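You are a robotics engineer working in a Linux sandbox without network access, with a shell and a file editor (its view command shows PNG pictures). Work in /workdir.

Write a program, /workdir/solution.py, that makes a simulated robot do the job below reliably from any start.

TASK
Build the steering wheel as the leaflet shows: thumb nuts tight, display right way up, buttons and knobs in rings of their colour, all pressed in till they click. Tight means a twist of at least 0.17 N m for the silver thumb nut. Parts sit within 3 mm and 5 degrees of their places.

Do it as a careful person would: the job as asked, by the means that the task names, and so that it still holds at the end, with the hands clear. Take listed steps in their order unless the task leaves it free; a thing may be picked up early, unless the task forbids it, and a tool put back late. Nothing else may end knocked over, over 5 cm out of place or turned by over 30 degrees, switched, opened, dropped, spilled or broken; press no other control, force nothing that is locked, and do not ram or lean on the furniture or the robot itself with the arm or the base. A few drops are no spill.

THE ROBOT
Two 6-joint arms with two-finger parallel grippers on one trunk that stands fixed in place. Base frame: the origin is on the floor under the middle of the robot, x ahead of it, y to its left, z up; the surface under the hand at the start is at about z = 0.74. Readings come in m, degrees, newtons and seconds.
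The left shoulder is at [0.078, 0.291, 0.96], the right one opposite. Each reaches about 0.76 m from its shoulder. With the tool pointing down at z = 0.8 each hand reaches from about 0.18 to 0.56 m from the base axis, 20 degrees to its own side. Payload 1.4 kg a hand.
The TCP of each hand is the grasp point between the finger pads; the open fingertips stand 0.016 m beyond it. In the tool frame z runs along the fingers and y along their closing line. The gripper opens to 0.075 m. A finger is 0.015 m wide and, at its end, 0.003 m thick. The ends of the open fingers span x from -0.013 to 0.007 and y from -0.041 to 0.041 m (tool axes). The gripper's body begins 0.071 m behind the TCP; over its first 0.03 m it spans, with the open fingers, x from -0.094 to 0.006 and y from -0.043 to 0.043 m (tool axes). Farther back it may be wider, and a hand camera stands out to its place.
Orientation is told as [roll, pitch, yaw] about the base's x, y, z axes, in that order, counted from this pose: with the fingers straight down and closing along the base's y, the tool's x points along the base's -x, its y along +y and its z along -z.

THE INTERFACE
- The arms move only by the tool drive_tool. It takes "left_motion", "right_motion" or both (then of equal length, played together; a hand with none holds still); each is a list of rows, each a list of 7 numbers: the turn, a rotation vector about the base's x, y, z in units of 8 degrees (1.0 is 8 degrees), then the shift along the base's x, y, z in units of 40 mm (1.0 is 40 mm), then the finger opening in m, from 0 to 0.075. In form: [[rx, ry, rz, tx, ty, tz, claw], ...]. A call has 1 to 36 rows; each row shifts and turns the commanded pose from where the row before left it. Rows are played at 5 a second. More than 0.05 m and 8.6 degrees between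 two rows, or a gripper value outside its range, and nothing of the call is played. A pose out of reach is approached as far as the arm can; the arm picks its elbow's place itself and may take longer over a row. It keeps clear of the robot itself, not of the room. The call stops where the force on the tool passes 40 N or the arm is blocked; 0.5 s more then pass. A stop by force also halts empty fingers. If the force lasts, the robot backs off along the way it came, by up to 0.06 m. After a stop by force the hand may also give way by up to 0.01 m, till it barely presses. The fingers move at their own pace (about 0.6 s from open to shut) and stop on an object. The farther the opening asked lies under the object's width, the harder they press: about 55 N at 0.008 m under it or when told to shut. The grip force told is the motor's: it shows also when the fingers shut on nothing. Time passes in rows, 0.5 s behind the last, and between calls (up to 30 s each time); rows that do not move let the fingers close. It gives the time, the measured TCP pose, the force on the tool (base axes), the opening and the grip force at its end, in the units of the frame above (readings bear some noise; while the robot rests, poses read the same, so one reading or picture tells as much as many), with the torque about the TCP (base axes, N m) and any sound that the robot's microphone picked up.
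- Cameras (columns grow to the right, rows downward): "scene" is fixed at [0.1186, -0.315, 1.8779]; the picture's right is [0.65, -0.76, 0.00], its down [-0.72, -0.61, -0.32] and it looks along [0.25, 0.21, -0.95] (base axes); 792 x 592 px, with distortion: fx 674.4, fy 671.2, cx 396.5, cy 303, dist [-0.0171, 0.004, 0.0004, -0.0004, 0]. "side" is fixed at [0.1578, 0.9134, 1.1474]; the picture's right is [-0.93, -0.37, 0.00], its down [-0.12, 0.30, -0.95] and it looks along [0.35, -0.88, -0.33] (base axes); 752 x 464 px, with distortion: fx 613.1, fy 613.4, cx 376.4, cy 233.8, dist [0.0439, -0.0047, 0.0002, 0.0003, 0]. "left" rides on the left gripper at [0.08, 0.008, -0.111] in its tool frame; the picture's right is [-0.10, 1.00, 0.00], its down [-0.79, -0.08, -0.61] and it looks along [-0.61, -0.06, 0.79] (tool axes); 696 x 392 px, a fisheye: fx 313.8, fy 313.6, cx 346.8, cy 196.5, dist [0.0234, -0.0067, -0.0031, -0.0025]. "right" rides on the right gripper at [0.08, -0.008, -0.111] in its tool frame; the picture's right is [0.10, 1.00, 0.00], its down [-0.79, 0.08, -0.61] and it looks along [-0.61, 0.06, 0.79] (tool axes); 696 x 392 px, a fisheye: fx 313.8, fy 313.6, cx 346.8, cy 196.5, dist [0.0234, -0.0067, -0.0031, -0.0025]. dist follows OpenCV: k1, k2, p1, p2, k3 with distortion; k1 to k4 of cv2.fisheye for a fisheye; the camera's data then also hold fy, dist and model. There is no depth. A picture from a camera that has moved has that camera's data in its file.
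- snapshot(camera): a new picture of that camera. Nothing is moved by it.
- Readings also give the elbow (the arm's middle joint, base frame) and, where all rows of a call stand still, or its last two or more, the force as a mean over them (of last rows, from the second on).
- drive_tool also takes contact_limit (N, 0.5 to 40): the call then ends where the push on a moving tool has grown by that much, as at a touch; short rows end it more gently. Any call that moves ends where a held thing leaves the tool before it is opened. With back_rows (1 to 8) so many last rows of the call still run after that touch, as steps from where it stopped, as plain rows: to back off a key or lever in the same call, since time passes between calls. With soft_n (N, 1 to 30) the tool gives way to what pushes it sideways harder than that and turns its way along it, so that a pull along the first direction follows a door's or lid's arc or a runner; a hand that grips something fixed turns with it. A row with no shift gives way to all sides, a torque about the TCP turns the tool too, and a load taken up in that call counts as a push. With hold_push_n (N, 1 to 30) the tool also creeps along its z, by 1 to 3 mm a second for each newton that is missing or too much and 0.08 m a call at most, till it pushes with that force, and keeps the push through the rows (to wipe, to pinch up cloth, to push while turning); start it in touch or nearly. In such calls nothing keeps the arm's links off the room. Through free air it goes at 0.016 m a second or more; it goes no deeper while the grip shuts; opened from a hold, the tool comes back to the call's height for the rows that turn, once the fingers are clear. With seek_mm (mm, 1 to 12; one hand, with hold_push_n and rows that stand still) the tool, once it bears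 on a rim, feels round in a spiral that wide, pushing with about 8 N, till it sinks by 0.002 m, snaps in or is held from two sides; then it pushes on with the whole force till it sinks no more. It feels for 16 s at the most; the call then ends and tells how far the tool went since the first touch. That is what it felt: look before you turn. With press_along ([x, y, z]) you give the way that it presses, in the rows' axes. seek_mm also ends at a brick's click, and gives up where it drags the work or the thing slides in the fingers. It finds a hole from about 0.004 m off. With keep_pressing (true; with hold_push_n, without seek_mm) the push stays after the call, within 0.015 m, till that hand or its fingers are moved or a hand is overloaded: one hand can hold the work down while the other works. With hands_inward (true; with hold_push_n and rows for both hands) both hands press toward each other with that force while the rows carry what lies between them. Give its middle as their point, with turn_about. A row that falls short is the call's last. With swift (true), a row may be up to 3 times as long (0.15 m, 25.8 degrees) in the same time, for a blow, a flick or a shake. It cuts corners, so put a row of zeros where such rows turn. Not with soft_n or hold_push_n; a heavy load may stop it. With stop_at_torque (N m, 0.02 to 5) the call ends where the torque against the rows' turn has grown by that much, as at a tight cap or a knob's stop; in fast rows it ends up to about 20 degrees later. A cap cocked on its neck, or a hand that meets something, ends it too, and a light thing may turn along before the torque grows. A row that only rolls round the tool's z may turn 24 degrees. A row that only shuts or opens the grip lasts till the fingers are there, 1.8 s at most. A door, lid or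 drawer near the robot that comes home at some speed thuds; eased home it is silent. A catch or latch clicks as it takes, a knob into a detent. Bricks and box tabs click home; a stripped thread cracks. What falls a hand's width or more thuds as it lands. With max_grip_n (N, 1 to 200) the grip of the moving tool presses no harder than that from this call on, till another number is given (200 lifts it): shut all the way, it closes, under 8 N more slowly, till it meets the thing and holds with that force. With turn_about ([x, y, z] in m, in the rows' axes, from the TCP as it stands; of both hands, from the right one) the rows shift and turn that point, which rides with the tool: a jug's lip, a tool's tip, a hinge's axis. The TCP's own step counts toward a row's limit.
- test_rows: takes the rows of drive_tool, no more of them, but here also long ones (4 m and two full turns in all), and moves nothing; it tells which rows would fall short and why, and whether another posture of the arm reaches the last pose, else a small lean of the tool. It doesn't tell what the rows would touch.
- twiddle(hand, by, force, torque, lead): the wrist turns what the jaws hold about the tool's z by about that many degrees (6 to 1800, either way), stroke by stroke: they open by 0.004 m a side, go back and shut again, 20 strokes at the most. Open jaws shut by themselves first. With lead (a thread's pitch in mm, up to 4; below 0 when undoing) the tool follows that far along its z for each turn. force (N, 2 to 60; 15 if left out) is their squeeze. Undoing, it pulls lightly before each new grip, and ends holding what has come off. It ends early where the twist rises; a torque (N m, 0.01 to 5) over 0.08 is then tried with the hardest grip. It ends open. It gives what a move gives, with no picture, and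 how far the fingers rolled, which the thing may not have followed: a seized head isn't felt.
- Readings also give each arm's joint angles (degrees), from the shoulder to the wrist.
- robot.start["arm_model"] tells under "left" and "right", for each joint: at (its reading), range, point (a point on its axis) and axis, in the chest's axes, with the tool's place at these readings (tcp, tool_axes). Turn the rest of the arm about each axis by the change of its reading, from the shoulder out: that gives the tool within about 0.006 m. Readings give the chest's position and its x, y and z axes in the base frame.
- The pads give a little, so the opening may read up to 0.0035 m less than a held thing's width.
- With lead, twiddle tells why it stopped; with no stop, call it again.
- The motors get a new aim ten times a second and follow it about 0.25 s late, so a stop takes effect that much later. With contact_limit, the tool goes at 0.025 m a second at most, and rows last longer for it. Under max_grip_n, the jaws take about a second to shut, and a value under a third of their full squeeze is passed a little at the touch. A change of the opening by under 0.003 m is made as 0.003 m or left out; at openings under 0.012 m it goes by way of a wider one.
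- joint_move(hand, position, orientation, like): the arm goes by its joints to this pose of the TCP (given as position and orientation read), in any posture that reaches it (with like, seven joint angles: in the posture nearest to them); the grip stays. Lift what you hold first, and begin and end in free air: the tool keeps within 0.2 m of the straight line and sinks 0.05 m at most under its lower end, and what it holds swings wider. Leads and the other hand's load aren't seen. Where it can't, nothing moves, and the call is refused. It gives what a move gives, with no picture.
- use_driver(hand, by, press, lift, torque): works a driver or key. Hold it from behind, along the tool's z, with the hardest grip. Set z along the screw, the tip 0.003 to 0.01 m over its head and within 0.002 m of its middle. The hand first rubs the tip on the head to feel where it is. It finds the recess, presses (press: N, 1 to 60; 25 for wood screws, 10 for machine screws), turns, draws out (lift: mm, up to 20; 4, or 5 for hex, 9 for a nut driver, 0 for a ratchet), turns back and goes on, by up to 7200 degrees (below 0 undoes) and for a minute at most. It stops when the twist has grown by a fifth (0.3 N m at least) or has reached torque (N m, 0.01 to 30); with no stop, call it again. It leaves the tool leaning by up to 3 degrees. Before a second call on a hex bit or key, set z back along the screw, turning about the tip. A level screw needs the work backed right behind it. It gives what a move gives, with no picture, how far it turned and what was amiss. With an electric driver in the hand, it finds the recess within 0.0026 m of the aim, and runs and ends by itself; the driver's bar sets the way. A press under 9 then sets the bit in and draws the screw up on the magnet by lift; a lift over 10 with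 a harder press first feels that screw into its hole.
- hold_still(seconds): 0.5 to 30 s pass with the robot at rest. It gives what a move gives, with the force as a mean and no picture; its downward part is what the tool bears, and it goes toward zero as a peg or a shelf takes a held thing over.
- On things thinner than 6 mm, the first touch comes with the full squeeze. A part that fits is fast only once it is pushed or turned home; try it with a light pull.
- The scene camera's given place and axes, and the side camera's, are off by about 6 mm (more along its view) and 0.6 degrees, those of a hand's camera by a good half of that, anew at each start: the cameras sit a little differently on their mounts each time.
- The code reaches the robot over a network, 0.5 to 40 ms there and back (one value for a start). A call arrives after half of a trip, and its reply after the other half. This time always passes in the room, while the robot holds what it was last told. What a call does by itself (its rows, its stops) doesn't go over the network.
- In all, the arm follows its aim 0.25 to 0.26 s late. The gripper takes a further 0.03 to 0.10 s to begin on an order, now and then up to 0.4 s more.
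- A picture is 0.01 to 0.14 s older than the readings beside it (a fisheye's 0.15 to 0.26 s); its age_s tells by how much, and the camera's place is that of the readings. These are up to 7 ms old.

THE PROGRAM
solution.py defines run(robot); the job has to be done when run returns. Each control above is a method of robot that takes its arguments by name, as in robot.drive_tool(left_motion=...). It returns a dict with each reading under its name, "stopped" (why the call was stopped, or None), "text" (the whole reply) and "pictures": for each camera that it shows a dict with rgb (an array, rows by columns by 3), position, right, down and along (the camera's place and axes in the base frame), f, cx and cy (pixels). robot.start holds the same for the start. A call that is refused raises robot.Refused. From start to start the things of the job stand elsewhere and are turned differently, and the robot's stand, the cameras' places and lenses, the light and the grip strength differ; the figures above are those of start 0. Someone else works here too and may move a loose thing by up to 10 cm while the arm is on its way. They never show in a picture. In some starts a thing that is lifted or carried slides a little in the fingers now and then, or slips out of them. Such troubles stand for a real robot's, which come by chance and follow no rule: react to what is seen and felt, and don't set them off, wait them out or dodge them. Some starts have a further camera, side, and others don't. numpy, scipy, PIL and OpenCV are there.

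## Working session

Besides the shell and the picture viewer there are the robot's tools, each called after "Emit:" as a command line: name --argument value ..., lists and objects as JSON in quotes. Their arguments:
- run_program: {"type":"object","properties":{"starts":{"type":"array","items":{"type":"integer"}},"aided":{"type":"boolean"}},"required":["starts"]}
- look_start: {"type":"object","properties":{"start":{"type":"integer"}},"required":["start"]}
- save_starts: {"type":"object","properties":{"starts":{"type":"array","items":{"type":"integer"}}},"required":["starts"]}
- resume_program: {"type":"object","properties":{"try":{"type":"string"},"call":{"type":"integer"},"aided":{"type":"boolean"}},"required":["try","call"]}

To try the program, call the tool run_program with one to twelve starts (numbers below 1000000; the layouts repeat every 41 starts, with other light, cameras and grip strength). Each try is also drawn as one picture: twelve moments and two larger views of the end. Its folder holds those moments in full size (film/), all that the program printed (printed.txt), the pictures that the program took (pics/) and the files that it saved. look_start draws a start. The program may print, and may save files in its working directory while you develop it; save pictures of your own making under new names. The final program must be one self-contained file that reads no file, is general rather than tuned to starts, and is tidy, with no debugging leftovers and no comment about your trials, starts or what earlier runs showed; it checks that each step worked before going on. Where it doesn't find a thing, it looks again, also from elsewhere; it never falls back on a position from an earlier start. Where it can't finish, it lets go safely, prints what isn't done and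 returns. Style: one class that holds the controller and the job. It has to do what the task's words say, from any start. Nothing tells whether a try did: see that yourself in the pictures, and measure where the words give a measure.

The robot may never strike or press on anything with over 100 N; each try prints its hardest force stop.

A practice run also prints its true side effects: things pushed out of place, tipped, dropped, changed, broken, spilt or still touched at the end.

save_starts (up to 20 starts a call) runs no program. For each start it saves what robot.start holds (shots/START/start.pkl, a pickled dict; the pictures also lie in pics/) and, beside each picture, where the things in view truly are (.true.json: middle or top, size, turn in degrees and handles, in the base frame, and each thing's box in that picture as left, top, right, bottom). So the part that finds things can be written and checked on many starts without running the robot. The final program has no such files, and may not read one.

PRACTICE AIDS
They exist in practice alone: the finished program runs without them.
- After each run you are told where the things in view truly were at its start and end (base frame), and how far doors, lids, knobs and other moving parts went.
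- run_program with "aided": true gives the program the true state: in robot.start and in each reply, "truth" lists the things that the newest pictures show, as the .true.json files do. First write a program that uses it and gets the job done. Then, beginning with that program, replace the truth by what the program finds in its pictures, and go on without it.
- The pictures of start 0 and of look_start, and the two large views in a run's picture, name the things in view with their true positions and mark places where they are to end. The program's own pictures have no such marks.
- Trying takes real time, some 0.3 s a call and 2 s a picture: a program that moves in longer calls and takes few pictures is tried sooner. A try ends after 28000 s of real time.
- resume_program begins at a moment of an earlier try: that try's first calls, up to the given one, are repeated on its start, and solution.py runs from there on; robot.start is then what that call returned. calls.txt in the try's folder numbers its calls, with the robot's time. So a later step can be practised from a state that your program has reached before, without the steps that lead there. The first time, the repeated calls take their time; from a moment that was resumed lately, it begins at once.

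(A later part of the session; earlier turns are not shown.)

```bash
cd /workdir && dev/K 029 29 1061 1205 170 | grep -v "spot\|see . tray\|see . rack" | head -120
```

```text
[1061] seen_at_seat -> (([0.2, 0.2, 0.5, -0.2, 0.9, 0.8]), '')
[1061] ==== right grip t2002
[1061] plan -> right cost 0.03 tool [382 -433 768 -40 8 1] rel pitch 8 w28.0 seat
[1065] see r right grip ok 0.84/0.85  
[1065] plan -> right cost 3.19 tool [375 -452 763 -24 16 0] rel pitch 83 w32.1 ROUGH -28 -62
[1068] see r right grip ok 0.91  
[1070] see r right grip ok 0.92  
[1075] see r right grip ok WIDE 0.09/0.75  
[1075] plan_load -> sqFalse w19.1 place [328 -486 754 -40 90] tool [321 -492 762 -41 18 0]
[1075] lay_down 
[1077] see r right grip ok 0.84/0.88  
[1079] d r n8 [319 -491 769 -40 17 0] e127 P3 F [0.1 0.2 0.6] w19.1 g56 
[1080] d r n6 [319 -490 764 -40 17 0] e127 P3 F [0.2 0.2 0.4] w19.1 g56 
[1081] d r n6 [319 -490 763 -40 17 0] e127 P3 F [-0.3 0.3 4.2] w19.1 g56 
[1081] release 
[1083] ==== right grip t2039
[1083] plan -> right cost 3.21 tool [321 -496 763 -12 0 0] rel pitch 90 w33.2 ROUGH -28 -62
[1087] see r right grip ok 0.83/0.83  
[1087] plan -> right cost 3.21 tool [321 -493 763 -12 0 0] rel pitch 90 w32.8 ROUGH -27 -63
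[1090] see r right grip ok 0.89  
[1092] see r right grip ok 0.91  
[1097] see r right grip ok WIDE 0.07/0.72  
[1097] plan_load -> sqFalse w19.1 place [346 -558 754 -40 90] tool [340 -565 763 -40 1 0]
[1097] lay_down 
[1099] see r right grip ok 0.87  
[1101] d r n8 [338 -565 768 -39 1 -1] e87 P3 F [-0. 0.4 0.3] w19.1 g56 
[1102] d r n6 [339 -565 762 -39 1 -1] e87 P3 F [-0.5 0. 1.9] w19.1 g56 
[1103] d r n6 [339 -565 763 -39 1 -1] e87 P3 F [1.2 -1.1 5.] w19.1 g56 
[1103] release 
[1105] ==== right grip t2075
[1105] plan -> right cost 3.21 tool [343 -564 763 -66 0 0] rel pitch 90 w32.3 ROUGH 26 -64
[1109] see r right grip ok 0.79/0.80  
[1109] plan -> right cost 3.21 tool [342 -563 763 -66 0 0] rel pitch 90 w32.8 ROUGH 27 -63
[1112] see r right grip ok 0.82/0.82  
[1114] see r right grip ok 0.79/0.79  
[1119] see r right grip ok WIDE 0.16/0.49  
[1119] plan_load -> sqTrue w27.0 seat
[1121] see r right grip ok 0.51/0.54  
[1121] look_at_work -> (([-5.6, 4. , 46.1]), 'tilt 2.4')
[1123] see r right grip ok 0.49/0.55  
[1123] look_at_work -> (([-0.5, 1.4, 31.3]), 'tilt 1.6')
[1125] see r right grip ok 0.53/0.51  
[1125] look_at_work -> (([0. , 0.1, 17.8]), 'tilt 0.3')
[1127] d r n7 [487 -211 841 2 20 -3] e91 P3 F [-0.8 -0.7 3.5] w27.0 g56 
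[1128] see r right grip ok 0.49/0.48  
[1128] look_at_work -> (([-0.8, -0.5, 13.6]), 'tilt 0.2')
[1128] height_over_seat -> 13.8
[1129] d r n2 [487 -209 833 2 22 -5] e94 {'hold_push_n': 8, 'seek_mm': 5} F [0.8 -0.6 7.8] w27.0 g56 row 2: it sank and bears again, or is held from two sides {'went sinc
[1130] see r right grip ok WIDE 0.45/0.54  
[1130] look_at_work -> (([-0.4, 1.5, 2.8]), 'tilt 8.2')
[1130] height_over_seat -> 4.5
[1130] press 
[1137] d r n6 [484 -209 829 2 22 -5] e95 P2 F [-0.1 -0.1 -0.4] w27.0 g56 
[1137] release 
[1140] seen_at_seat -> (None, '')
[1143] seen_at_seat -> (([-0.7, -0.2, 4. , 0.4, -2.5, -1.1]), '')
[1143] press_home 
[1150] d r n7 [484 -212 847 15 6 0] e68 P3 F [0.2 -0.1 4.7] w0.0 g36 
[1150] press 
[1157] d r n3 [483 -211 845 15 6 0] e69 F [0.9 0.4 13.4] w0.0 g1 row 2: the force on the tool passed its limit at 46 N (the readings are from after the stop) 
[1160] seen_at_seat -> (None, '')
[1163] seen_at_seat -> (([-0.7, -0.3, 3.9, 0. , -2.9, -1.4]), '')
[1163] TROUBLE in advance the right grip did not click
[1163] recover 
[1164] ==== right grip t2168
[1164] press_home 
[1171] d r n7 [484 -213 847 15 6 0] e68 P3 F [0.5 0. 4.9] w0.0 g40 
[1171] press 
[1178] d r n3 [483 -211 846 15 6 0] e69 F [1. 0.2 13.2] w0.0 g0 row 2: the force on the tool passed its limit at 44 N (the readings are from after the stop) 
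[1181] seen_at_seat -> (None, '')
[1184] seen_at_seat -> (([-0.7, -0.2, 4. , -0.1, -2.8, -1.4]), '')
[1184] TROUBLE in advance the right grip did not click
[1184] recover 
[1185] ==== right grip t2193
[1185] press_home 
[1192] d r n7 [484 -212 847 15 6 0] e69 P3 F [0.2 0. 4.3] w0.0 g38 
[1193] d r n6 [484 -212 847 15 6 0] e69 P3 F [-0.3 -0.3 3.6] w0.0 g38 
[1193] press 
[1199] d r n3 [482 -211 845 15 6 0] e70 F [0.5 0.9 13.] w0.4 g1 row 3: the force on the tool passed its limit at 42 N (the readings are from after the stop) 
[1202] seen_at_seat -> (None, '')
[1205] seen_at_seat -> (([-0.8, -0.2, 3.8, 0.1, -3. , -1.7]), '')
[1205] TROUBLE in advance the right grip did not click
[1205] recover 
```

View /workdir/runs/029_start29/film.png

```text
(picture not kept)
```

```bash
cd /workdir && cat dev/M | head -30; dev/M 029 29 1065 1075 1109 1119 1125 1130 1143 1205 1140 cols=3 w=640 raw=1
```

```text
#!/usr/bin/env python
"""M run start n n n ... [crop=x0,y0,x1,y1] [cols=3] [w=464]: montage of overlay pictures into v/a.png"""
import sys,glob,cv2,numpy as np
a=[x for x in sys.argv[1:] if '=' not in x]; o=dict(x.split('=') for x in sys.argv[1:] if '=' in x)
ims=[];run,start=a[0],a[1]
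for n in a[2:]:
    if ':' in n: start,n=n.split(':')
    d=glob.glob(f'/workdir/runs/*{run}_start{start}')[0]
    if 'raw' in o:
        import os; A=sorted(int(os.path.basename(f)[1:5]) for f in glob.glob(d+'/s[0-9]*.pkl')); B=sorted((int(os.path.basename(f).split('_')[0]),f) for f in glob.glob(d+'/pics/*.png') if not os.path.basename(f).startswith('000_')); im=cv2.imread(B[len(B)-len(A)+A.index(int(n))][1]); im=cv2.resize((255*(im/255.)**.75).astype(np.uint8),None,fx=2,fy=2,interpolation=cv2.INTER_CUBIC)
    else: im=cv2.imread(f'{d}/o{int(n):04d}.jpg')
    if 'crop' in o: x0,y0,x1,y1=[2*int(v) for v in o['crop'].split(',')]; im=im[y0:y1,x0:x1]
    w=int(o.get('w',464)); im=cv2.resize(im,(w,im.shape[0]*w//im.shape[1]),interpolation=cv2.INTER_AREA)
    cv2.putText(im,f'{start}:{n}',(4,14),0,.5,(0,255,255)); ims.append(im)
c=min(int(o.get('cols',3)),len(ims)); h=max(i.shape[0] for i in ims); ims=[np.pad(i,((0,h-i.shape[0]),(0,0),(0,0))) for i in ims]
ims+=[0*ims[0]]*(-len(ims)%c)
cv2.imwrite('/workdir/v/a.png',np.vstack([np.hstack(ims[i:i+c]) for i in range(0,len(ims),c)]))
```

View /workdir/v/a.png

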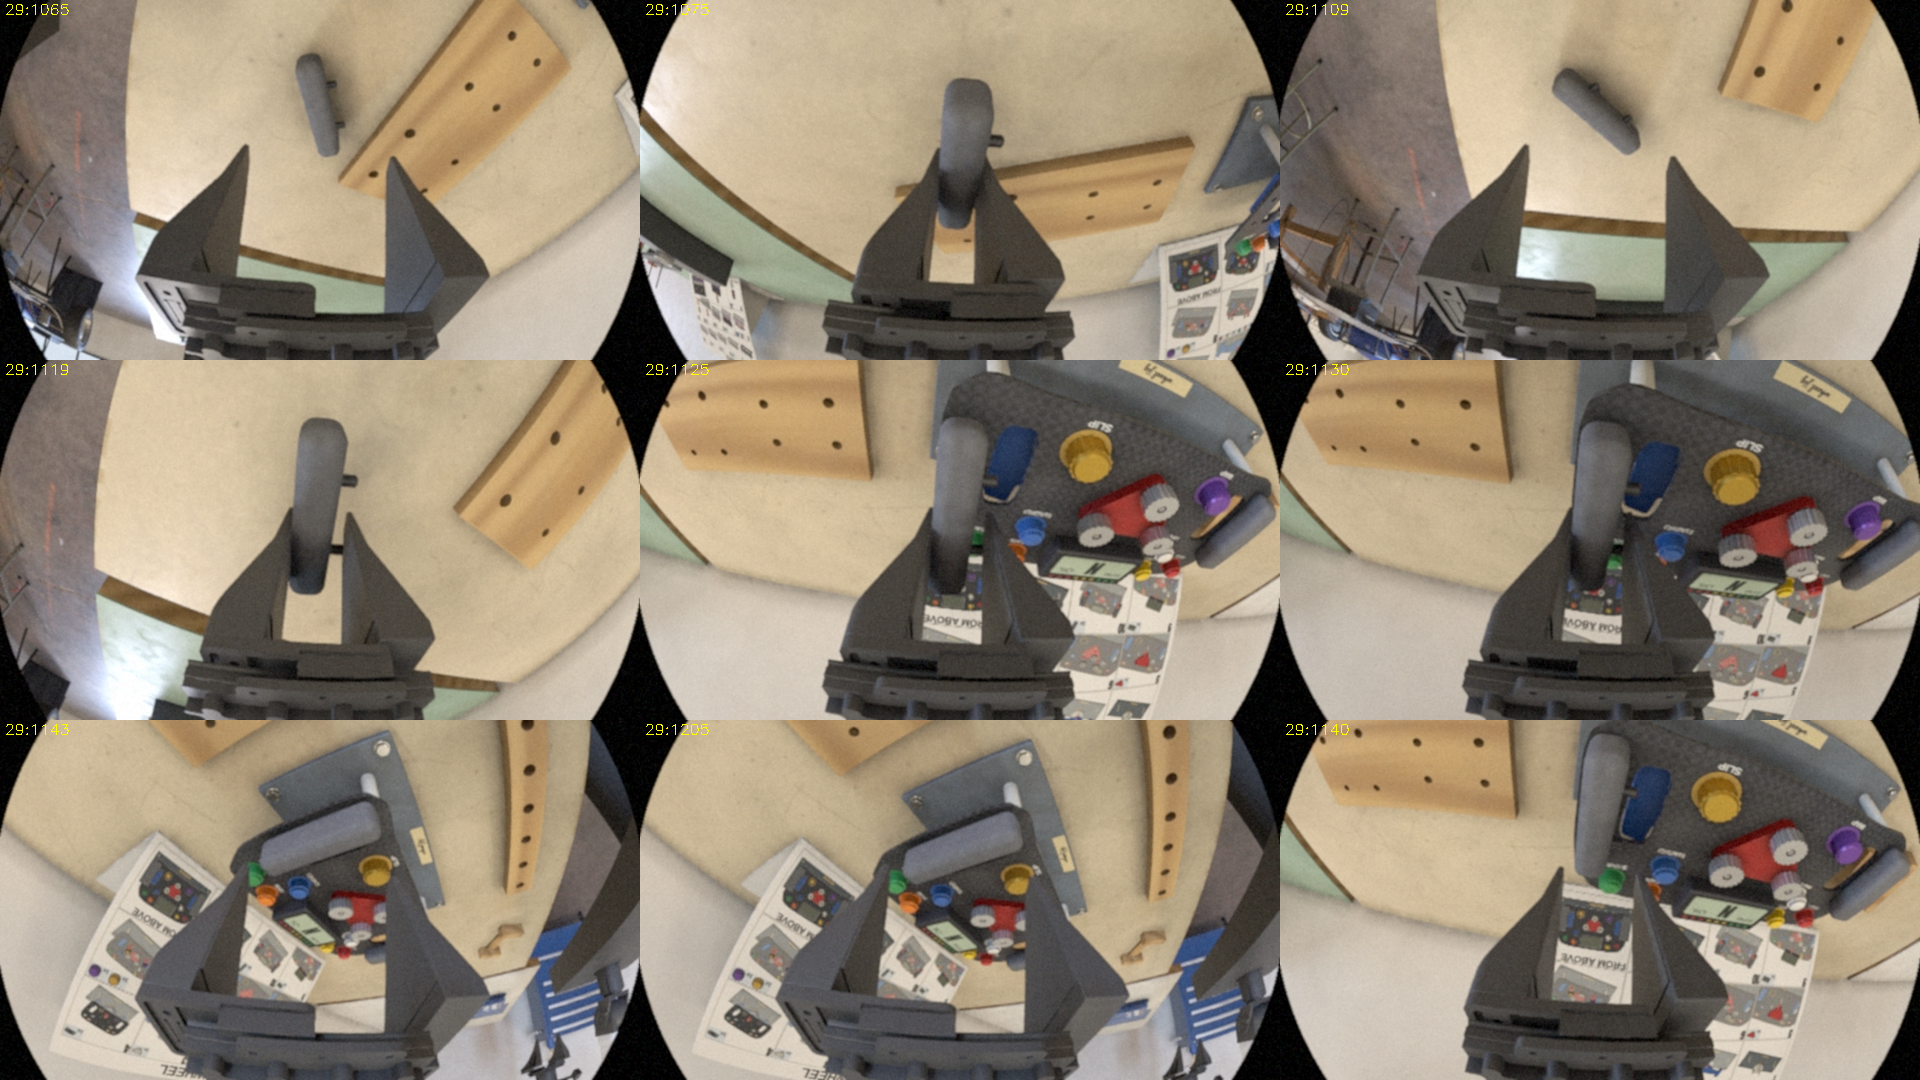

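```bash
cd /workdir && dev/K 029 2 953 1060 170 | grep -v "spot\|see . tray\|see . rack" | head -70; echo ......; dev/K 029 2 1098 1228 170 | grep -v "spot\|see . tray\|see . rack" | head -60
```

```text
[953] seen_at_seat -> (([-0. , 0. , 0.3, 0.3, 0.5, -0.]), '| true [551 -49 805] y-161 t0 bel-true [1.7 1.4 -0.2] y-90 t0')
[953] ==== display t1996
[953] plan -> right cost 2.80 tool [628 -417 772 64 53 -14] rel pitch 54 w47.5 seat
[959] see r display ok 0.93  | true [640 -386 756] y-108 t0 bel-true [1.4 -0.4 0.1] y-108 t0
[959] plan -> right cost 2.55 tool [627 -416 772 64 53 -14] rel pitch 54 w47.5 seat
[963] see r display ok 0.90  | true [640 -386 756] y-108 t0 bel-true [1.4 -0.4 0.1] y-109 t0
[966] see r display ok 0.86  | true [640 -386 756] y-108 t0 bel-true [1.4 -0.4 0.1] y-108 t0
[972] see r display ok WIDE 0.40/0.50  | true [640 -386 781] y-109 t1 bel-true [1.6 -2. 2.] y-108 t1
[972] plan_load -> sqTrue w45.5 seat
[975] see r display ok 0.46/0.48  | true [643 1 866] y-91 t1 bel-true [2.5 0.1 0.9] y-90 t1
[975] look_at_work -> (([-6.3, -4.9, 60.5]), 'tilt 1.2')
[978] see r display ok 0.46/0.51  | true [647 2 841] y-91 t1 bel-true [3. -1.5 -0.2] y-91 t1
[978] look_at_work -> (([-2. , -3.7, 35.2]), 'tilt 1.2')
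[981] see r display ok 0.46/0.50  | true [649 2 823] y-91 t0 bel-true [1.8 -0.1 -0.] y-91 t1
[981] look_at_work -> (([-0.3, -3.6, 17.7]), 'tilt 0.6')
[983] d r n7 [647 -25 823 82 55 -14] e41 P3 F [-1.4 -0.1 0.7] w45.5 g54 
[984] d r n6 [647 -25 823 82 55 -14] e41 P3 F [-0.8 -1.1 3.5] w45.5 g55 
[986] see r display ok WIDE 0.38/0.49  | true [649 5 808] y-90 t1 bel-true [1.7 3.3 -3.3] y-88 t1
[986] look_at_work -> (([0.6, 1.4, 0.4]), 'tilt 1.5')
[986] height_over_seat -> 0.8
[986] press 
[993] d r n6 [647 -23 824 83 56 -13] e39 P2 F [-2.1 -2.2 3.2] w45.2 g54 
[993] release 
[997] seen_at_seat -> (([-0.8, 0.4, 1.8, -0. , 0.3, -0.2]), '| true [649 5 807] y-90 t0 bel-true [1.9 1. -1.8] y-90 t0')
[997] press_home 
[1006] d r n7 [649 4 832 30 50 0] e48 P3 F [-0.1 -0.1 1.2] w0.0 g42 
[1007] d r n6 [651 5 832 30 50 0] e49 P3 F [-0.4 -0.1 3.3] w0.0 g42 
[1007] press 
[1013] d r n3 [666 13 827 29 56 -1] e51 F [-7.5 -4.3 11.3] w0.0 g42 row 3: the arm was blocked (hand on something outside) 
[1017] seen_at_seat -> (([-0. , 0.3, 1.6, -0.5, -0.2, -1.]), '| true [648 5 807] y-90 t0 bel-true [2.9 1. -1.8] y-90 t0')
[1017] TROUBLE in advance the display did not click
[1017] recover 
[1018] ==== display t2092
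[1018] press_home 
[1027] d r n7 [650 6 833 30 50 0] e48 P3 F [-0.1 -0.1 1.5] w0.0 g42 
[1028] d r n6 [651 7 833 30 50 0] e48 P3 F [0.2 0. 2.9] w0.0 g42 
[1028] press 
[1035] d r n3 [668 13 827 30 56 -1] e50 F [-7.2 -3.2 12.9] w0.0 g42 row 1: the arm was blocked (hand on something outside) 
[1039] seen_at_seat -> (([-0.1, 0.3, 1.5, -0.5, -0.1, -1.]), '| true [648 5 807] y-90 t0 bel-true [2.9 1. -1.8] y-90 t0')
[1039] TROUBLE in advance the display did not click
[1039] recover 
[1040] ==== display t2118
[1040] press_home 
[1049] d r n7 [649 5 832 30 49 0] e48 P3 F [-0.2 0.1 1.1] w0.0 g42 
[1050] d r n6 [651 6 832 30 50 0] e48 P3 F [-1.2 -0.9 2.9] w0.0 g43 
[1050] press 
[1056] d r n3 [666 13 826 30 56 -1] e50 F [-6.2 -2.7 12.7] w0.0 g42 HEARD snap row 3: the arm was blocked (hand on something outside) 
[1060] seen_at_seat -> (([0.1, 0.4, 0.5, -0.5, -0.2, -1.]), '| true [649 5 806] y-90 t0 bel-true [1.9 1. -0.8] y-90 t0')
[1060] ==== left grip t2142
[1060] plan -> left cost 0.14 tool [450 212 767 40 24 0] rel pitch 24 w28.0 seat
......
[1098] seen_at_seat -> (([0.4, -0.2, 0.8, -0.9, 0.7, -0.4]), '')
[1098] ==== right grip t2198
[1098] plan -> right cost 0.09 tool [486 -219 767 20 24 0] rel pitch 24 w28.0 seat
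[1103] see r right grip NO 0.38/0.38  
[1103] plan -> right cost 0.09 tool [526 -168 767 19 24 0] rel pitch 24 w28.0 seat
[1106] see r right grip ok 0.84/0.84  
[1108] see r right grip ok 0.93  
[1113] see r right grip ok 0.87  
[1113] plan_load -> sqTrue w27.1 seat
[1116] see r right grip ok 0.88  
[1116] look_at_work -> (([4. , -2.5, 45.3]), 'tilt 0.1')
[1119] see r right grip ok 0.96  
[1119] look_at_work -> (([-2.2, -0.4, 29.9]), 'tilt 0.8')
[1122] see r right grip ok 0.89  
[1122] look_at_work -> (([-2.2, -0.1, 15.3]), 'tilt 0.5')
[1124] d r n7 [573 -110 821 0 24 0] e53 P3 F [-0.3 -0.1 0.5] w27.1 g55 
[1125] d r n6 [573 -109 821 0 24 0] e53 P3 F [0.2 0.2 3.5] w27.1 g55 
[1127] see r right grip ok 0.83/0.85  
[1127] look_at_work -> (([-0.5, 0.4, 0.3]), 'tilt 0.4')
[1127] height_over_seat -> -0.2
[1127] press 
[1134] d r n6 [575 -110 820 0 24 0] e53 P2 F [-4.5 -1.5 2.] w27.1 g55 
[1134] release 
[1138] seen_at_seat -> (([0.3, 0.9, 0.1, -0.5, 0.1, 0.1]), '')
[1138] press_home 
[1147] d r n7 [577 -110 838 15 24 0] e52 P3 F [-0.6 -0.1 0.6] w0.0 g42 
[1148] d r n6 [578 -110 838 15 24 0] e52 P3 F [-1.2 -0.5 4.6] w0.0 g42 
[1148] press 
[1154] d r n3 [577 -110 835 15 25 0] e54 F [-2.5 0.1 13.] w0.3 g2 row 3: the force on the tool passed its limit at 41 N (the readings are from after the stop) 
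[1158] seen_at_seat -> (([-0.1, 0.9, 0.1, -0.5, 0.8, 0.5]), '')
[1158] TROUBLE in advance the right grip did not click
[1158] recover 
[1159] ==== right grip t2284
[1159] press_home 
[1168] d r n7 [578 -111 838 15 24 0] e53 P3 F [0.8 0.1 1.5] w0.0 g0 
[1169] d r n6 [578 -111 838 15 24 0] e52 P3 F [-1.9 -0.6 3.5] w0.0 g0 
[1169] press 
[1175] d r n3 [577 -111 835 15 25 0] e54 F [-1.3 -1.1 14.8] w0.0 g0 row 3: the force on the tool passed its limit at 41 N (the readings are from after the stop) 
[1179] seen_at_seat -> (([-0.1, 0.8, 0.3, -0.4, 0.8, 0.6]), '')
[1179] TROUBLE in advance the right grip did not click
[1179] recover 
[1180] ==== right grip t2309
[1180] press_home 
[1189] d r n7 [578 -110 839 15 24 0] e52 P3 F [0.9 0.4 0.3] w0.0 g0 
[1190] d r n6 [579 -110 838 15 24 0] e52 P3 F [-1.8 -0.6 4.6] w0.0 g0 
[1190] press 
[1196] d r n3 [578 -110 835 15 24 0] e53 F [-2.9 -0.9 14.9] w0.0 g0 row 3: the force on the tool passed its limit at 42 N (the readings are from after the stop) 
[1200] seen_at_seat -> (([-0.1, 0.8, 0.2, -0.7, 0.8, 0.5]), '')
[1200] check_over 
[1202] seen_at_seat -> (([-0.1, 0.1, 0.4, -0.1, -0.1, 0.]), '| true [623 67 803] y-153 t0 bel-true [2.2 1.1 -1.1] y-90 t0')
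[1204] seen_at_seat -> (([0.1, -0.1, 0.3, -0.1, -0.1, 0.]), '| true [623 -57 803] y-106 t0 bel-true [1.7 1.1 -1.] y-90 t0')
[1206] seen_at_seat -> (([-0.3, 0.3, 0.1, -0.4, -0.2, -0.]), '| true [659 70 803] y136 t0 bel-true [2.2 1. -1.2] y-90 t0')
[1208] seen_at_seat -> (([0.1, -0.1, 0.2, -0.3, -0.2, 0.]), '| true [659 -60 803] y-155 t0 bel-true [1.7 1. -1.1] y-90 t0')
[1210] seen_at_seat -> (([-0. , 0. , -0.9, 0.2, -0.5, 0.]), '| true [649 103 803] y169 t0 bel-true [2.3 1. -1.2] y-90 t0')
[1212] seen_at_seat -> (None, '| true [649 -93 803] y-90 t0 bel-true [1.5 1. -1.1] y-90 t0')
[1217] seen_at_seat -> (([0. , -0. , -0.2, 0.1, 0.5, -0.1]), '| true [649 -93 803] y-90 t0 bel-true [1.5 1. -1.1] y-90 t0')
[1219] seen_at_seat -> (([-0.1, 0. , 0.3, -0.4, 0.1, -0.]), '| true [551 59 805] y-80 t0 bel-true [2.2 1.4 -0.2] y-90 t0')
[1221] seen_at_seat -> (([-0. , -0. , 0.3, -0.4, -0.5, -0.1]), '| true [551 -49 805] y-161 t0 bel-true [1.7 1.4 -0.1] y-90 t0')
[1223] seen_at_seat -> (([-0.2, 0.1, 0.6, 0.1, 0.3, 0.1]), '| true [649 5 806] y-90 t0 bel-true [1.9 1. -0.6] y-90 t0')
[1225] seen_at_seat -> (([-0.2, 0. , 2.3, -0.3, 0.3, -0.2]), '')
```

```bash
cd /workdir && sed -n 92,118p src/p5_parts.py | grep -n "" | head -0; grep -n "def leaning_holds" -A 26 src/p5_parts.py; grep -n "ROUGH" runs/029_start*/log.txt | cut -c1-170 | sed 's/  */ /g' | head -60
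```

```text
93:def leaning_holds(width, height, overlap=4.5):
94-    """Pinches from the foot of a block's near side to its far upper edge, for a hand that leans to reach far."""
95-    roll, yaw, pitch, skew, short = combinations(range(4, 23, 2), (0, 180), (24, 30, 36, 40, 44, 48, 50, 53), (0, 4, 8), (0, 13, 25))
96-    cos, sin = np.cos(np.radians(roll)), np.sin(np.radians(roll))
97-    foot = np.minimum((height * cos - width * sin - overlap) / cos, 2.5)
98-    near, far = np.maximum(foot, 0) * sin - width / 2 * cos, width / 2 * cos + height * sin
99-    poses = spin("x", roll) @ shift(0, (near + far) / 2 * MM, (width / 2 * sin + foot * cos) * MM) @ touching(tool_pose((0, 0, 0), yaw, pitch))
100-    ahead = np.sign(poses[:, 0, 2])
101-    return {"poses": shift(-ahead * short * MM) @ spin("z", skew * ahead) @ poses, "widths": (far - near + skew / 8) * MM,
102-            "fault": 0.2 + (roll / 25) ** 2 + (pitch - 8) ** 2 / 8000 + skew / 100 + (short / 50) ** 2, "lying": np.zeros(len(roll), bool)}
103-
104-
105-def joined(*tables):
106-    return {key: np.concatenate([ways[key] for ways in tables]) for key in tables[0]}
107-
108-
109-def skin_of(item):
110-    """Points all over a small part; a long one is taken without its pins."""
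111-    if is_round(item):
112-        corners = corners_of(item["shape"])
113-        return np.linspace(corners, corners * (1, 1, 0) + item["core"], 4).reshape(-1, 3)
114-    corners = item["shape"][0]["points"]
115-    section = corners[ConvexHull(corners[:, 1:]).vertices] * (0, 1, 1)
116-    section = np.concatenate([section, along_loop(section, 3 * MM)[0]])
117-    return np.linspace(*(section + (sign * (corners[:, 0].max() - 3 * MM), 0, 0) for sign in (1, -1)), 45).reshape(-1, 3)
118-
119-
runs/029_start10/log.txt:28:[3] plan -> left cost 2.84 tool [638 7 764 -24 44 4] rel pitch 44 w28.8 ROUGH -1 4
runs/029_start10/log.txt:1262:[939] plan -> right cost 2.39 tool [ 660 -239 765 72 30 -12] rel pitch 32 w32.8 ROUGH -12 -12
runs/029_start10/log.txt:1269:[944] plan -> right cost 2.37 tool [ 659 -237 765 78 16 -16] rel pitch 22 w30.7 ROUGH 6 -16
runs/029_start14/log.txt:662:[480] plan -> right cost 2.11 tool [324 -43 758 0 0 0] rel pitch 90 w25.2 ROUGH 0 86
runs/029_start14/log.txt:671:[484] plan -> right cost 2.08 tool [322 -48 758 0 0 0] rel pitch 90 w24.9 ROUGH -0 88
runs/029_start14/log.txt:1193:[851] plan -> right cost 2.86 tool [ 665 -497 762 24 44 -8] rel pitch 45 w47.2 ROUGH 8 -8
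runs/029_start14/log.txt:1198:[856] plan -> right cost 2.79 tool [ 661 -513 762 18 49 0] rel pitch 49 w48.2 ROUGH 13 0
runs/029_start2/log.txt:28:[3] plan -> right cost 2.50 tool [ 692 -129 764 0 44 8] rel pitch 45 w33.4 ROUGH -13 8
runs/029_start2/log.txt:55:[22] plan -> right cost 2.47 tool [ 689 -138 764 0 44 4] rel pitch 44 w33.5 ROUGH -13 4
runs/029_start2/log.txt:77:[43] plan -> right cost 3.79 tool [683 -40 764 72 44 -24] rel pitch 49 w36.8 ROUGH 21 -24
runs/029_start2/log.txt:84:[48] plan -> right cost 3.72 tool [683 -40 764 72 44 -24] rel pitch 49 w36.4 ROUGH 20 -24
runs/029_start21/log.txt:704:[500] plan -> left cost 2.70 tool [ 196 58 759 -144 38 -12] rel pitch 128 w17.9 ROUGH 12 -1
runs/029_start21/log.txt:713:[505] plan -> left cost 2.73 tool [ 195 57 759 -144 38 -12] rel pitch 130 w18.1 ROUGH 12 -3
runs/029_start21/log.txt:789:[560] plan -> right cost 2.44 tool [ 206 -291 757 0 -32 0] rel pitch 92 w24.9 ROUGH -1 87
runs/029_start21/log.txt:795:[565] plan -> right cost 2.45 tool [ 203 -292 757 0 -32 0] rel pitch 92 w25.0 ROUGH -1 86
runs/029_start21/log.txt:1029:[721] plan -> left cost 3.32 tool [ 190 -136 758 24 -16 -12] rel pitch 72 w18.9 ROUGH 12 10
runs/029_start21/log.txt:1328:[940] plan -> right cost 2.36 tool [ 649 -346 766 -108 0 16] rel pitch 16 w30.1 ROUGH -4 16
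runs/029_start21/log.txt:1333:[945] plan -> right cost 2.38 tool [ 650 -346 766 -108 0 16] rel pitch 16 w30.2 ROUGH -4 16
runs/029_start29/log.txt:1079:[789] plan -> right cost 2.55 tool [372 -85 755 24 44 0] rel pitch 136 w17.8 ROUGH 1 -0
runs/029_start29/log.txt:1438:[1065] plan -> right cost 3.19 tool [ 375 -452 763 -24 16 0] rel pitch 83 w32.1 ROUGH -28 -62
runs/029_start29/log.txt:1461:[1083] plan -> right cost 3.21 tool [ 321 -496 763 -12 0 0] rel pitch 90 w33.2 ROUGH -28 -62
runs/029_start29/log.txt:1468:[1087] plan -> right cost 3.21 tool [ 321 -493 763 -12 0 0] rel pitch 90 w32.8 ROUGH -27 -63
runs/029_start29/log.txt:1491:[1105] plan -> right cost 3.21 tool [ 343 -564 763 -66 0 0] rel pitch 90 w32.3 ROUGH 26 -64
runs/029_start29/log.txt:1496:[1109] plan -> right cost 3.21 tool [ 342 -563 763 -66 0 0] rel pitch 90 w32.8 ROUGH 27 -63
runs/029_start3/log.txt:712:[520] plan -> right cost 3.79 tool [ 251 -146 759 -36 -16 20] rel pitch 91 w18.8 ROUGH -19 8
runs/029_start3/log.txt:727:[529] plan -> left cost 3.38 tool [ 255 -144 759 -156 30 8] rel pitch 99 w26.3 ROUGH -8 -58
runs/029_start3/log.txt:870:[626] plan -> right cost 2.39 tool [ 330 -213 759 24 0 4] rel pitch 76 w26.6 ROUGH 13 67
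runs/029_start3/log.txt:879:[630] plan -> right cost 2.36 tool [ 330 -213 759 24 0 4] rel pitch 76 w26.6 ROUGH 12 67
runs/029_start3/log.txt:1054:[758] plan -> right cost 3.49 tool [ 253 -144 758 156 16 8] rel pitch 106 w18.8 ROUGH -8 -9
runs/029_start3/log.txt:1061:[762] plan -> right cost 3.73 tool [ 253 -142 760 156 16 16] rel pitch 103 w19.1 ROUGH -16 -11
runs/029_start35/log.txt:28:[3] plan -> right cost 3.09 tool [660 -56 764 42 44 0] rel pitch 44 w36.8 ROUGH 19 -0
runs/029_start35/log.txt:53:[23] plan -> right cost 3.01 tool [681 -37 763 12 49 0] rel pitch 49 w32.3 ROUGH -11 -0
runs/029_start35/log.txt:1217:[911] plan -> right cost 3.13 tool [ 700 -360 771 -48 44 8] rel pitch 45 w48.9 ROUGH -15 8
runs/029_start35/log.txt:1224:[917] plan -> right cost 3.16 tool [ 701 -361 770 -36 44 4] rel pitch 44 w58.1 ROUGH -27 4
runs/029_start35/log.txt:1315:[985] plan -> right cost 2.02 tool [ 507 -327 764 0 16 0] rel pitch 16 w44.0 ROUGH 3 0
runs/029_start35/log.txt:1323:[989] plan -> right cost 2.02 tool [ 511 -325 765 -6 0 0] rel pitch 0 w44.1 ROUGH -3 0
runs/029_start42/log.txt:784:[561] plan -> right cost 3.02 tool [ 195 -360 757 48 -32 -8] rel pitch 84 w26.6 ROUGH 5 -70
runs/029_start42/log.txt:791:[565] plan -> right cost 3.00 tool [ 194 -359 757 48 -32 -8] rel pitch 86 w26.5 ROUGH 6 -72
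runs/029_start42/log.txt:902:[636] plan -> right cost 3.16 tool [ 194 -361 758 72 -32 12] rel pitch 82 w26.4 ROUGH -14 -74
runs/029_start42/log.txt:909:[640] plan -> right cost 3.18 tool [ 193 -361 758 72 -32 12] rel pitch 82 w26.4 ROUGH -14 -74
runs/029_start49/log.txt:654:[466] plan -> right cost 2.84 tool [ 192 -142 759 -72 -16 -20] rel pitch 85 w18.7 ROUGH 23 7
runs/029_start49/log.txt:662:[470] plan -> right cost 2.81 tool [ 191 -143 757 12 -16 4] rel pitch 88 w24.7 ROUGH 1 88
runs/029_start49/log.txt:747:[527] plan -> right cost 3.19 tool [185 -79 758 -12 -16 8] rel pitch 108 w19.3 ROUGH -8 14
runs/029_start49/log.txt:844:[600] plan -> left cost 3.02 tool [186 79 758 -36 -16 -16] rel pitch 106 w17.8 ROUGH 16 -0
runs/029_start49/log.txt:864:[613] plan -> right cost 2.49 tool [ 207 -349 756 -24 -32 4] rel pitch 89 w25.5 ROUGH 2 -84
runs/029_start49/log.txt:870:[618] plan -> right cost 2.47 tool [ 205 -349 757 -24 -32 0] rel pitch 88 w25.4 ROUGH 1 -84
runs/029_start49/log.txt:1025:[733] plan -> left cost 2.68 tool [ 196 -5 760 -120 38 -16] rel pitch 108 w18.2 ROUGH 18 3
runs/029_start49/log.txt:1032:[737] plan -> left cost 2.69 tool [ 195 -3 759 -120 38 -12] rel pitch 116 w18.1 ROUGH 12 -3
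runs/029_start49/log.txt:1065:[759] plan -> right cost 2.77 tool [199 -6 758 144 44 8] rel pitch 90 w25.6 ROUGH -6 82
runs/029_start49/log.txt:1072:[763] plan -> right cost 2.79 tool [199 -6 758 144 44 8] rel pitch 92 w25.8 ROUGH -7 81
runs/029_start49/log.txt:1085:[772] plan -> left cost 3.30 tool [ 190 77 762 -120 30 -20] rel pitch 92 w24.9 ROUGH 1 -87
runs/029_start49/log.txt:1093:[777] plan -> left cost 3.20 tool [ 190 77 762 -120 30 -20] rel pitch 93 w24.9 ROUGH 3 -86
runs/029_start49/log.txt:1106:[786] plan -> left cost 2.94 tool [193 -5 758 -12 -16 4] rel pitch 91 w26.6 ROUGH -4 -70
runs/029_start49/log.txt:1113:[790] plan -> left cost 2.91 tool [194 -5 758 -24 -16 4] rel pitch 89 w25.6 ROUGH -3 -82
runs/029_start5/log.txt:69:[34] plan -> right cost 3.40 tool [ 624 -175 761 12 38 0] rel pitch 73 w33.5 ROUGH -29 61
runs/029_start5/log.txt:91:[51] plan -> left cost 2.38 tool [ 586 47 766 -108 16 16] rel pitch 22 w31.0 ROUGH 7 16
runs/029_start5/log.txt:117:[72] plan -> left cost 2.33 tool [ 585 45 765 -114 16 16] rel pitch 23 w29.1 ROUGH 1 16
runs/029_start5/log.txt:658:[501] plan -> right cost 2.24 tool [ 328 -191 758 12 0 0] rel pitch 90 w26.5 ROUGH 0 72
runs/029_start5/log.txt:665:[505] plan -> right cost 2.48 tool [ 326 -191 759 12 0 4] rel pitch 77 w26.5 ROUGH 11 62
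runs/029_start5/log.txt:744:[562] plan -> right cost 2.12 tool [330 -64 758 0 0 -4] rel pitch 92 w24.9 ROUGH 2 -87
```

```bash
cd /workdir && dev/L 029 2 1122 1137 200 | grep " d \|HEARD"; echo; for s in 3 14 21 49 2 35 80 10 5 42 29 33; do awk -v s=$s '/==== (left|right) grip/{g=$3; on=1; next} /====/{on=0} /check_over/{on=0} on&&/height_over_seat/{h=$4} on&&/ press /{k=0;p=1} on&&p&&/ d [lr] /{k++} on&&/HEARD snap/{print s,g,"h",h,"step",(p?k:0), $0; p=0} on&&/release/{p=0}' runs/029_start$s/log.txt | sed 's/  */ /g' | cut -c1-150; done
```

```text
[1123] d r n5 t2239 [574 -109 835 0 24 0] e51 {'contact_limit': 15} F [-3.2 -1. -0.6] tz 0.0 w27.1 g55 
[1124] d r n7 t2241 [573 -110 821 0 24 0] e53 {'hold_push_n': 3} F [-0.3 -0.1 0.5] tz 0.0 w27.1 g55 
[1125] d r n6 t2243 [573 -109 821 0 24 0] e53 {'hold_push_n': 3} F [0.2 0.2 3.5] tz 0.02 w27.1 g55 
[1128] d r n3 t2245 [573 -110 819 0 24 0] e54 F [0.9 0.4 13.3] tz 0.01 w27.1 g55 
[1129] d r n3 t2247 [572 -111 817 0 23 0] e54 F [-5.3 -1.6 16.9] tz -0.04 w27.1 g55 
[1130] d r n3 t2248 [570 -111 814 0 23 0] e54 F [-1. -0.3 25.4] tz 0.02 w27.1 g54 
[1131] d r n3 t2249 [568 -112 809 0 23 -1] e55 F [0. 0.6 27.7] tz -0.02 w27.1 g55 
[1132] d r n3 t2250 [567 -113 806 0 22 -1] e55 F [-8. -2.8 33.6] tz 0.06 w27.1 g55 
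[1133] d r n5 t2252 [574 -110 820 0 24 0] e54 F [-3.2 -0.4 1.5] tz 0.03 w27.1 g55 
[1134] d r n6 t2253 [575 -110 820 0 24 0] e53 {'hold_push_n': 2} F [-4.5 -1.5 2.] tz -0.03 w27.1 g55 
[1135] d r n1 t2255 [574 -110 821 0 24 0] e53 F [-0.9 -0.6 0.2] tz 0.02 w38.0 g0 
[1136] d r n6 t2257 [577 -108 854 0 24 0] e47 F [0.8 -0.1 -0.9] tz 0.07 w38.0 g0 

3 left h 0.4 step 5 [976] d r n3 t1829 [470 -32 807 0 19 0] e81 F [-1.9 0.2 32.2] tz 0.02 w27.4 g51 HEARD snap 
3 right h 1.1 step 4 [1015] d r n3 t1882 [ 472 -262 814 0 20 1] e110 F [ 0.9 1.2 25.6] tz -0.11 w27.4 g52 HEARD snap 
14 left h 0.7 step 3 [975] d r n3 t1889 [475 17 813 -1 16 0] e52 F [ 1. 1.9 22.7] tz 0.02 w27.2 g58 HEARD snap 
14 right h 2.0 step 2 [1015] d r n3 t1946 [ 475 -215 819 -1 24 1] e108 F [-4. 3.2 16. ] tz -0.14 w27.2 g58 HEARD snap 
21 left h -0.1 step 3 [934] d r n3 t1837 [426 69 813 0 16 -1] e54 F [ 0.4 -0.1 23. ] tz 0.11 w27.1 g50 HEARD snap 
21 right h -0.1 step 4 [1016] d r n3 t1961 [ 429 -163 815 0 3 -1] e90 F [ 0.4 -0.5 24.9] tz 0.1 w27.1 g50 HEARD snap 
49 left h 1.2 step 4 [984] d r n3 t1863 [423 18 814 1 12 0] e66 F [ 2.9 1.2 27.4] tz -0.03 w27.2 g56 HEARD snap 
49 right h 1.9 step 4 [1019] d r n3 t1913 [ 425 -213 815 0 7 0] e101 F [ 2.4 0.1 25.5] tz 0.1 w27.2 g56 HEARD snap 
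2 left h 1.4 step 3 [1092] d l n3 t2191 [574 123 815 0 24 0] e57 F [-2.1 0.6 22.7] tz 0.05 w27.1 g55 HEARD snap 
35 left h 1.2 step 3 [1028] d l n3 t2144 [575 118 815 0 23 1] e50 F [-5.3 4. 24. ] tz -0.07 w27.2 g57 HEARD snap 
35 right h 0.0 step 2 [1087] d r n3 t2245 [ 575 -114 818 0 24 -1] e56 F [-1.6 -3. 15. ] tz 0.15 w27.1 g56 HEARD snap 
80 left h 1.5 step 5 [1107] d r n3 t2259 [566 63 802 -2 53 -2] e55 F [-10.6 -3.2 35.6] tz 0.44 w27.0 g55 HEARD snap 
80 right h 0.3 step 3 [1145] d r n3 t2312 [ 573 -164 813 -1 19 -1] e49 F [-0.6 -1. 24.2] tz -0.01 w27.0 g55 HEARD snap 
10 left h 1.5 step 4 [998] d l n3 t2039 [527 121 815 0 11 1] e58 F [-1.9 2.2 27. ] tz -0.01 w27.0 g52 HEARD snap 
10 right h 1.3 step 3 [1039] d r n3 t2102 [ 529 -111 814 0 8 0] e52 F [ 0.8 -0.3 24.7] tz 0.0 w27.0 g52 HEARD snap 
5 left h 1.6 step 4 [1126] d r n3 t2094 [475 18 813 0 23 -1] e51 F [-2.6 -1.3 27.8] tz 0.04 w27.0 g60 HEARD snap 
5 right h -0.3 step 3 [1163] d r n3 t2149 [ 479 -210 817 0 7 -1] e70 F [-0.4 0.3 21.6] tz -0.01 w27.0 g60 HEARD snap 
42 left h 1.5 step 3 [824] d r n3 t1498 [ 526 -357 815 -45 32 -1] e95 F [-2.9 -0.2 25.1] tz 0.17 w27.0 g59 HEARD snap 
42 right h 0.4 step 3 [859] d r n3 t1545 [ 365 -522 818 -45 8 -1] e99 F [ 0.6 -3.4 20.7] tz 0.09 w27.2 g59 HEARD snap 
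29 left h 1.0 step 3 [1058] d r n3 t2000 [477 18 835 30 24 0] e64 F [-1.8 -0.5 23. ] tz -0.02 w0.0 g43 HEARD snap 
33 left h 0.4 step 5 [1106] d r n3 t2083 [470 16 805 0 19 -1] e60 F [-0.6 0.9 31.2] tz -0.06 w27.0 g57 HEARD snap 
33 right h 1.2 step 4 [1144] d r n3 t2135 [ 473 -213 813 0 16 0] e97 F [ 0.7 -0.9 27.3] tz 0.09 w27.0 g57 HEARD snap 
```

```bash
cd /workdir && dev/M 029 2 1127 1138 1158 1200 1225 1227 cols=3 w=640 raw=1 crop=148,0,548,225; ls runs/029_start2/s12*.pkl | tail -4
```

```text
runs/029_start2/s1221.pkl
runs/029_start2/s1223.pkl
runs/029_start2/s1225.pkl
runs/029_start2/s1227.pkl
```

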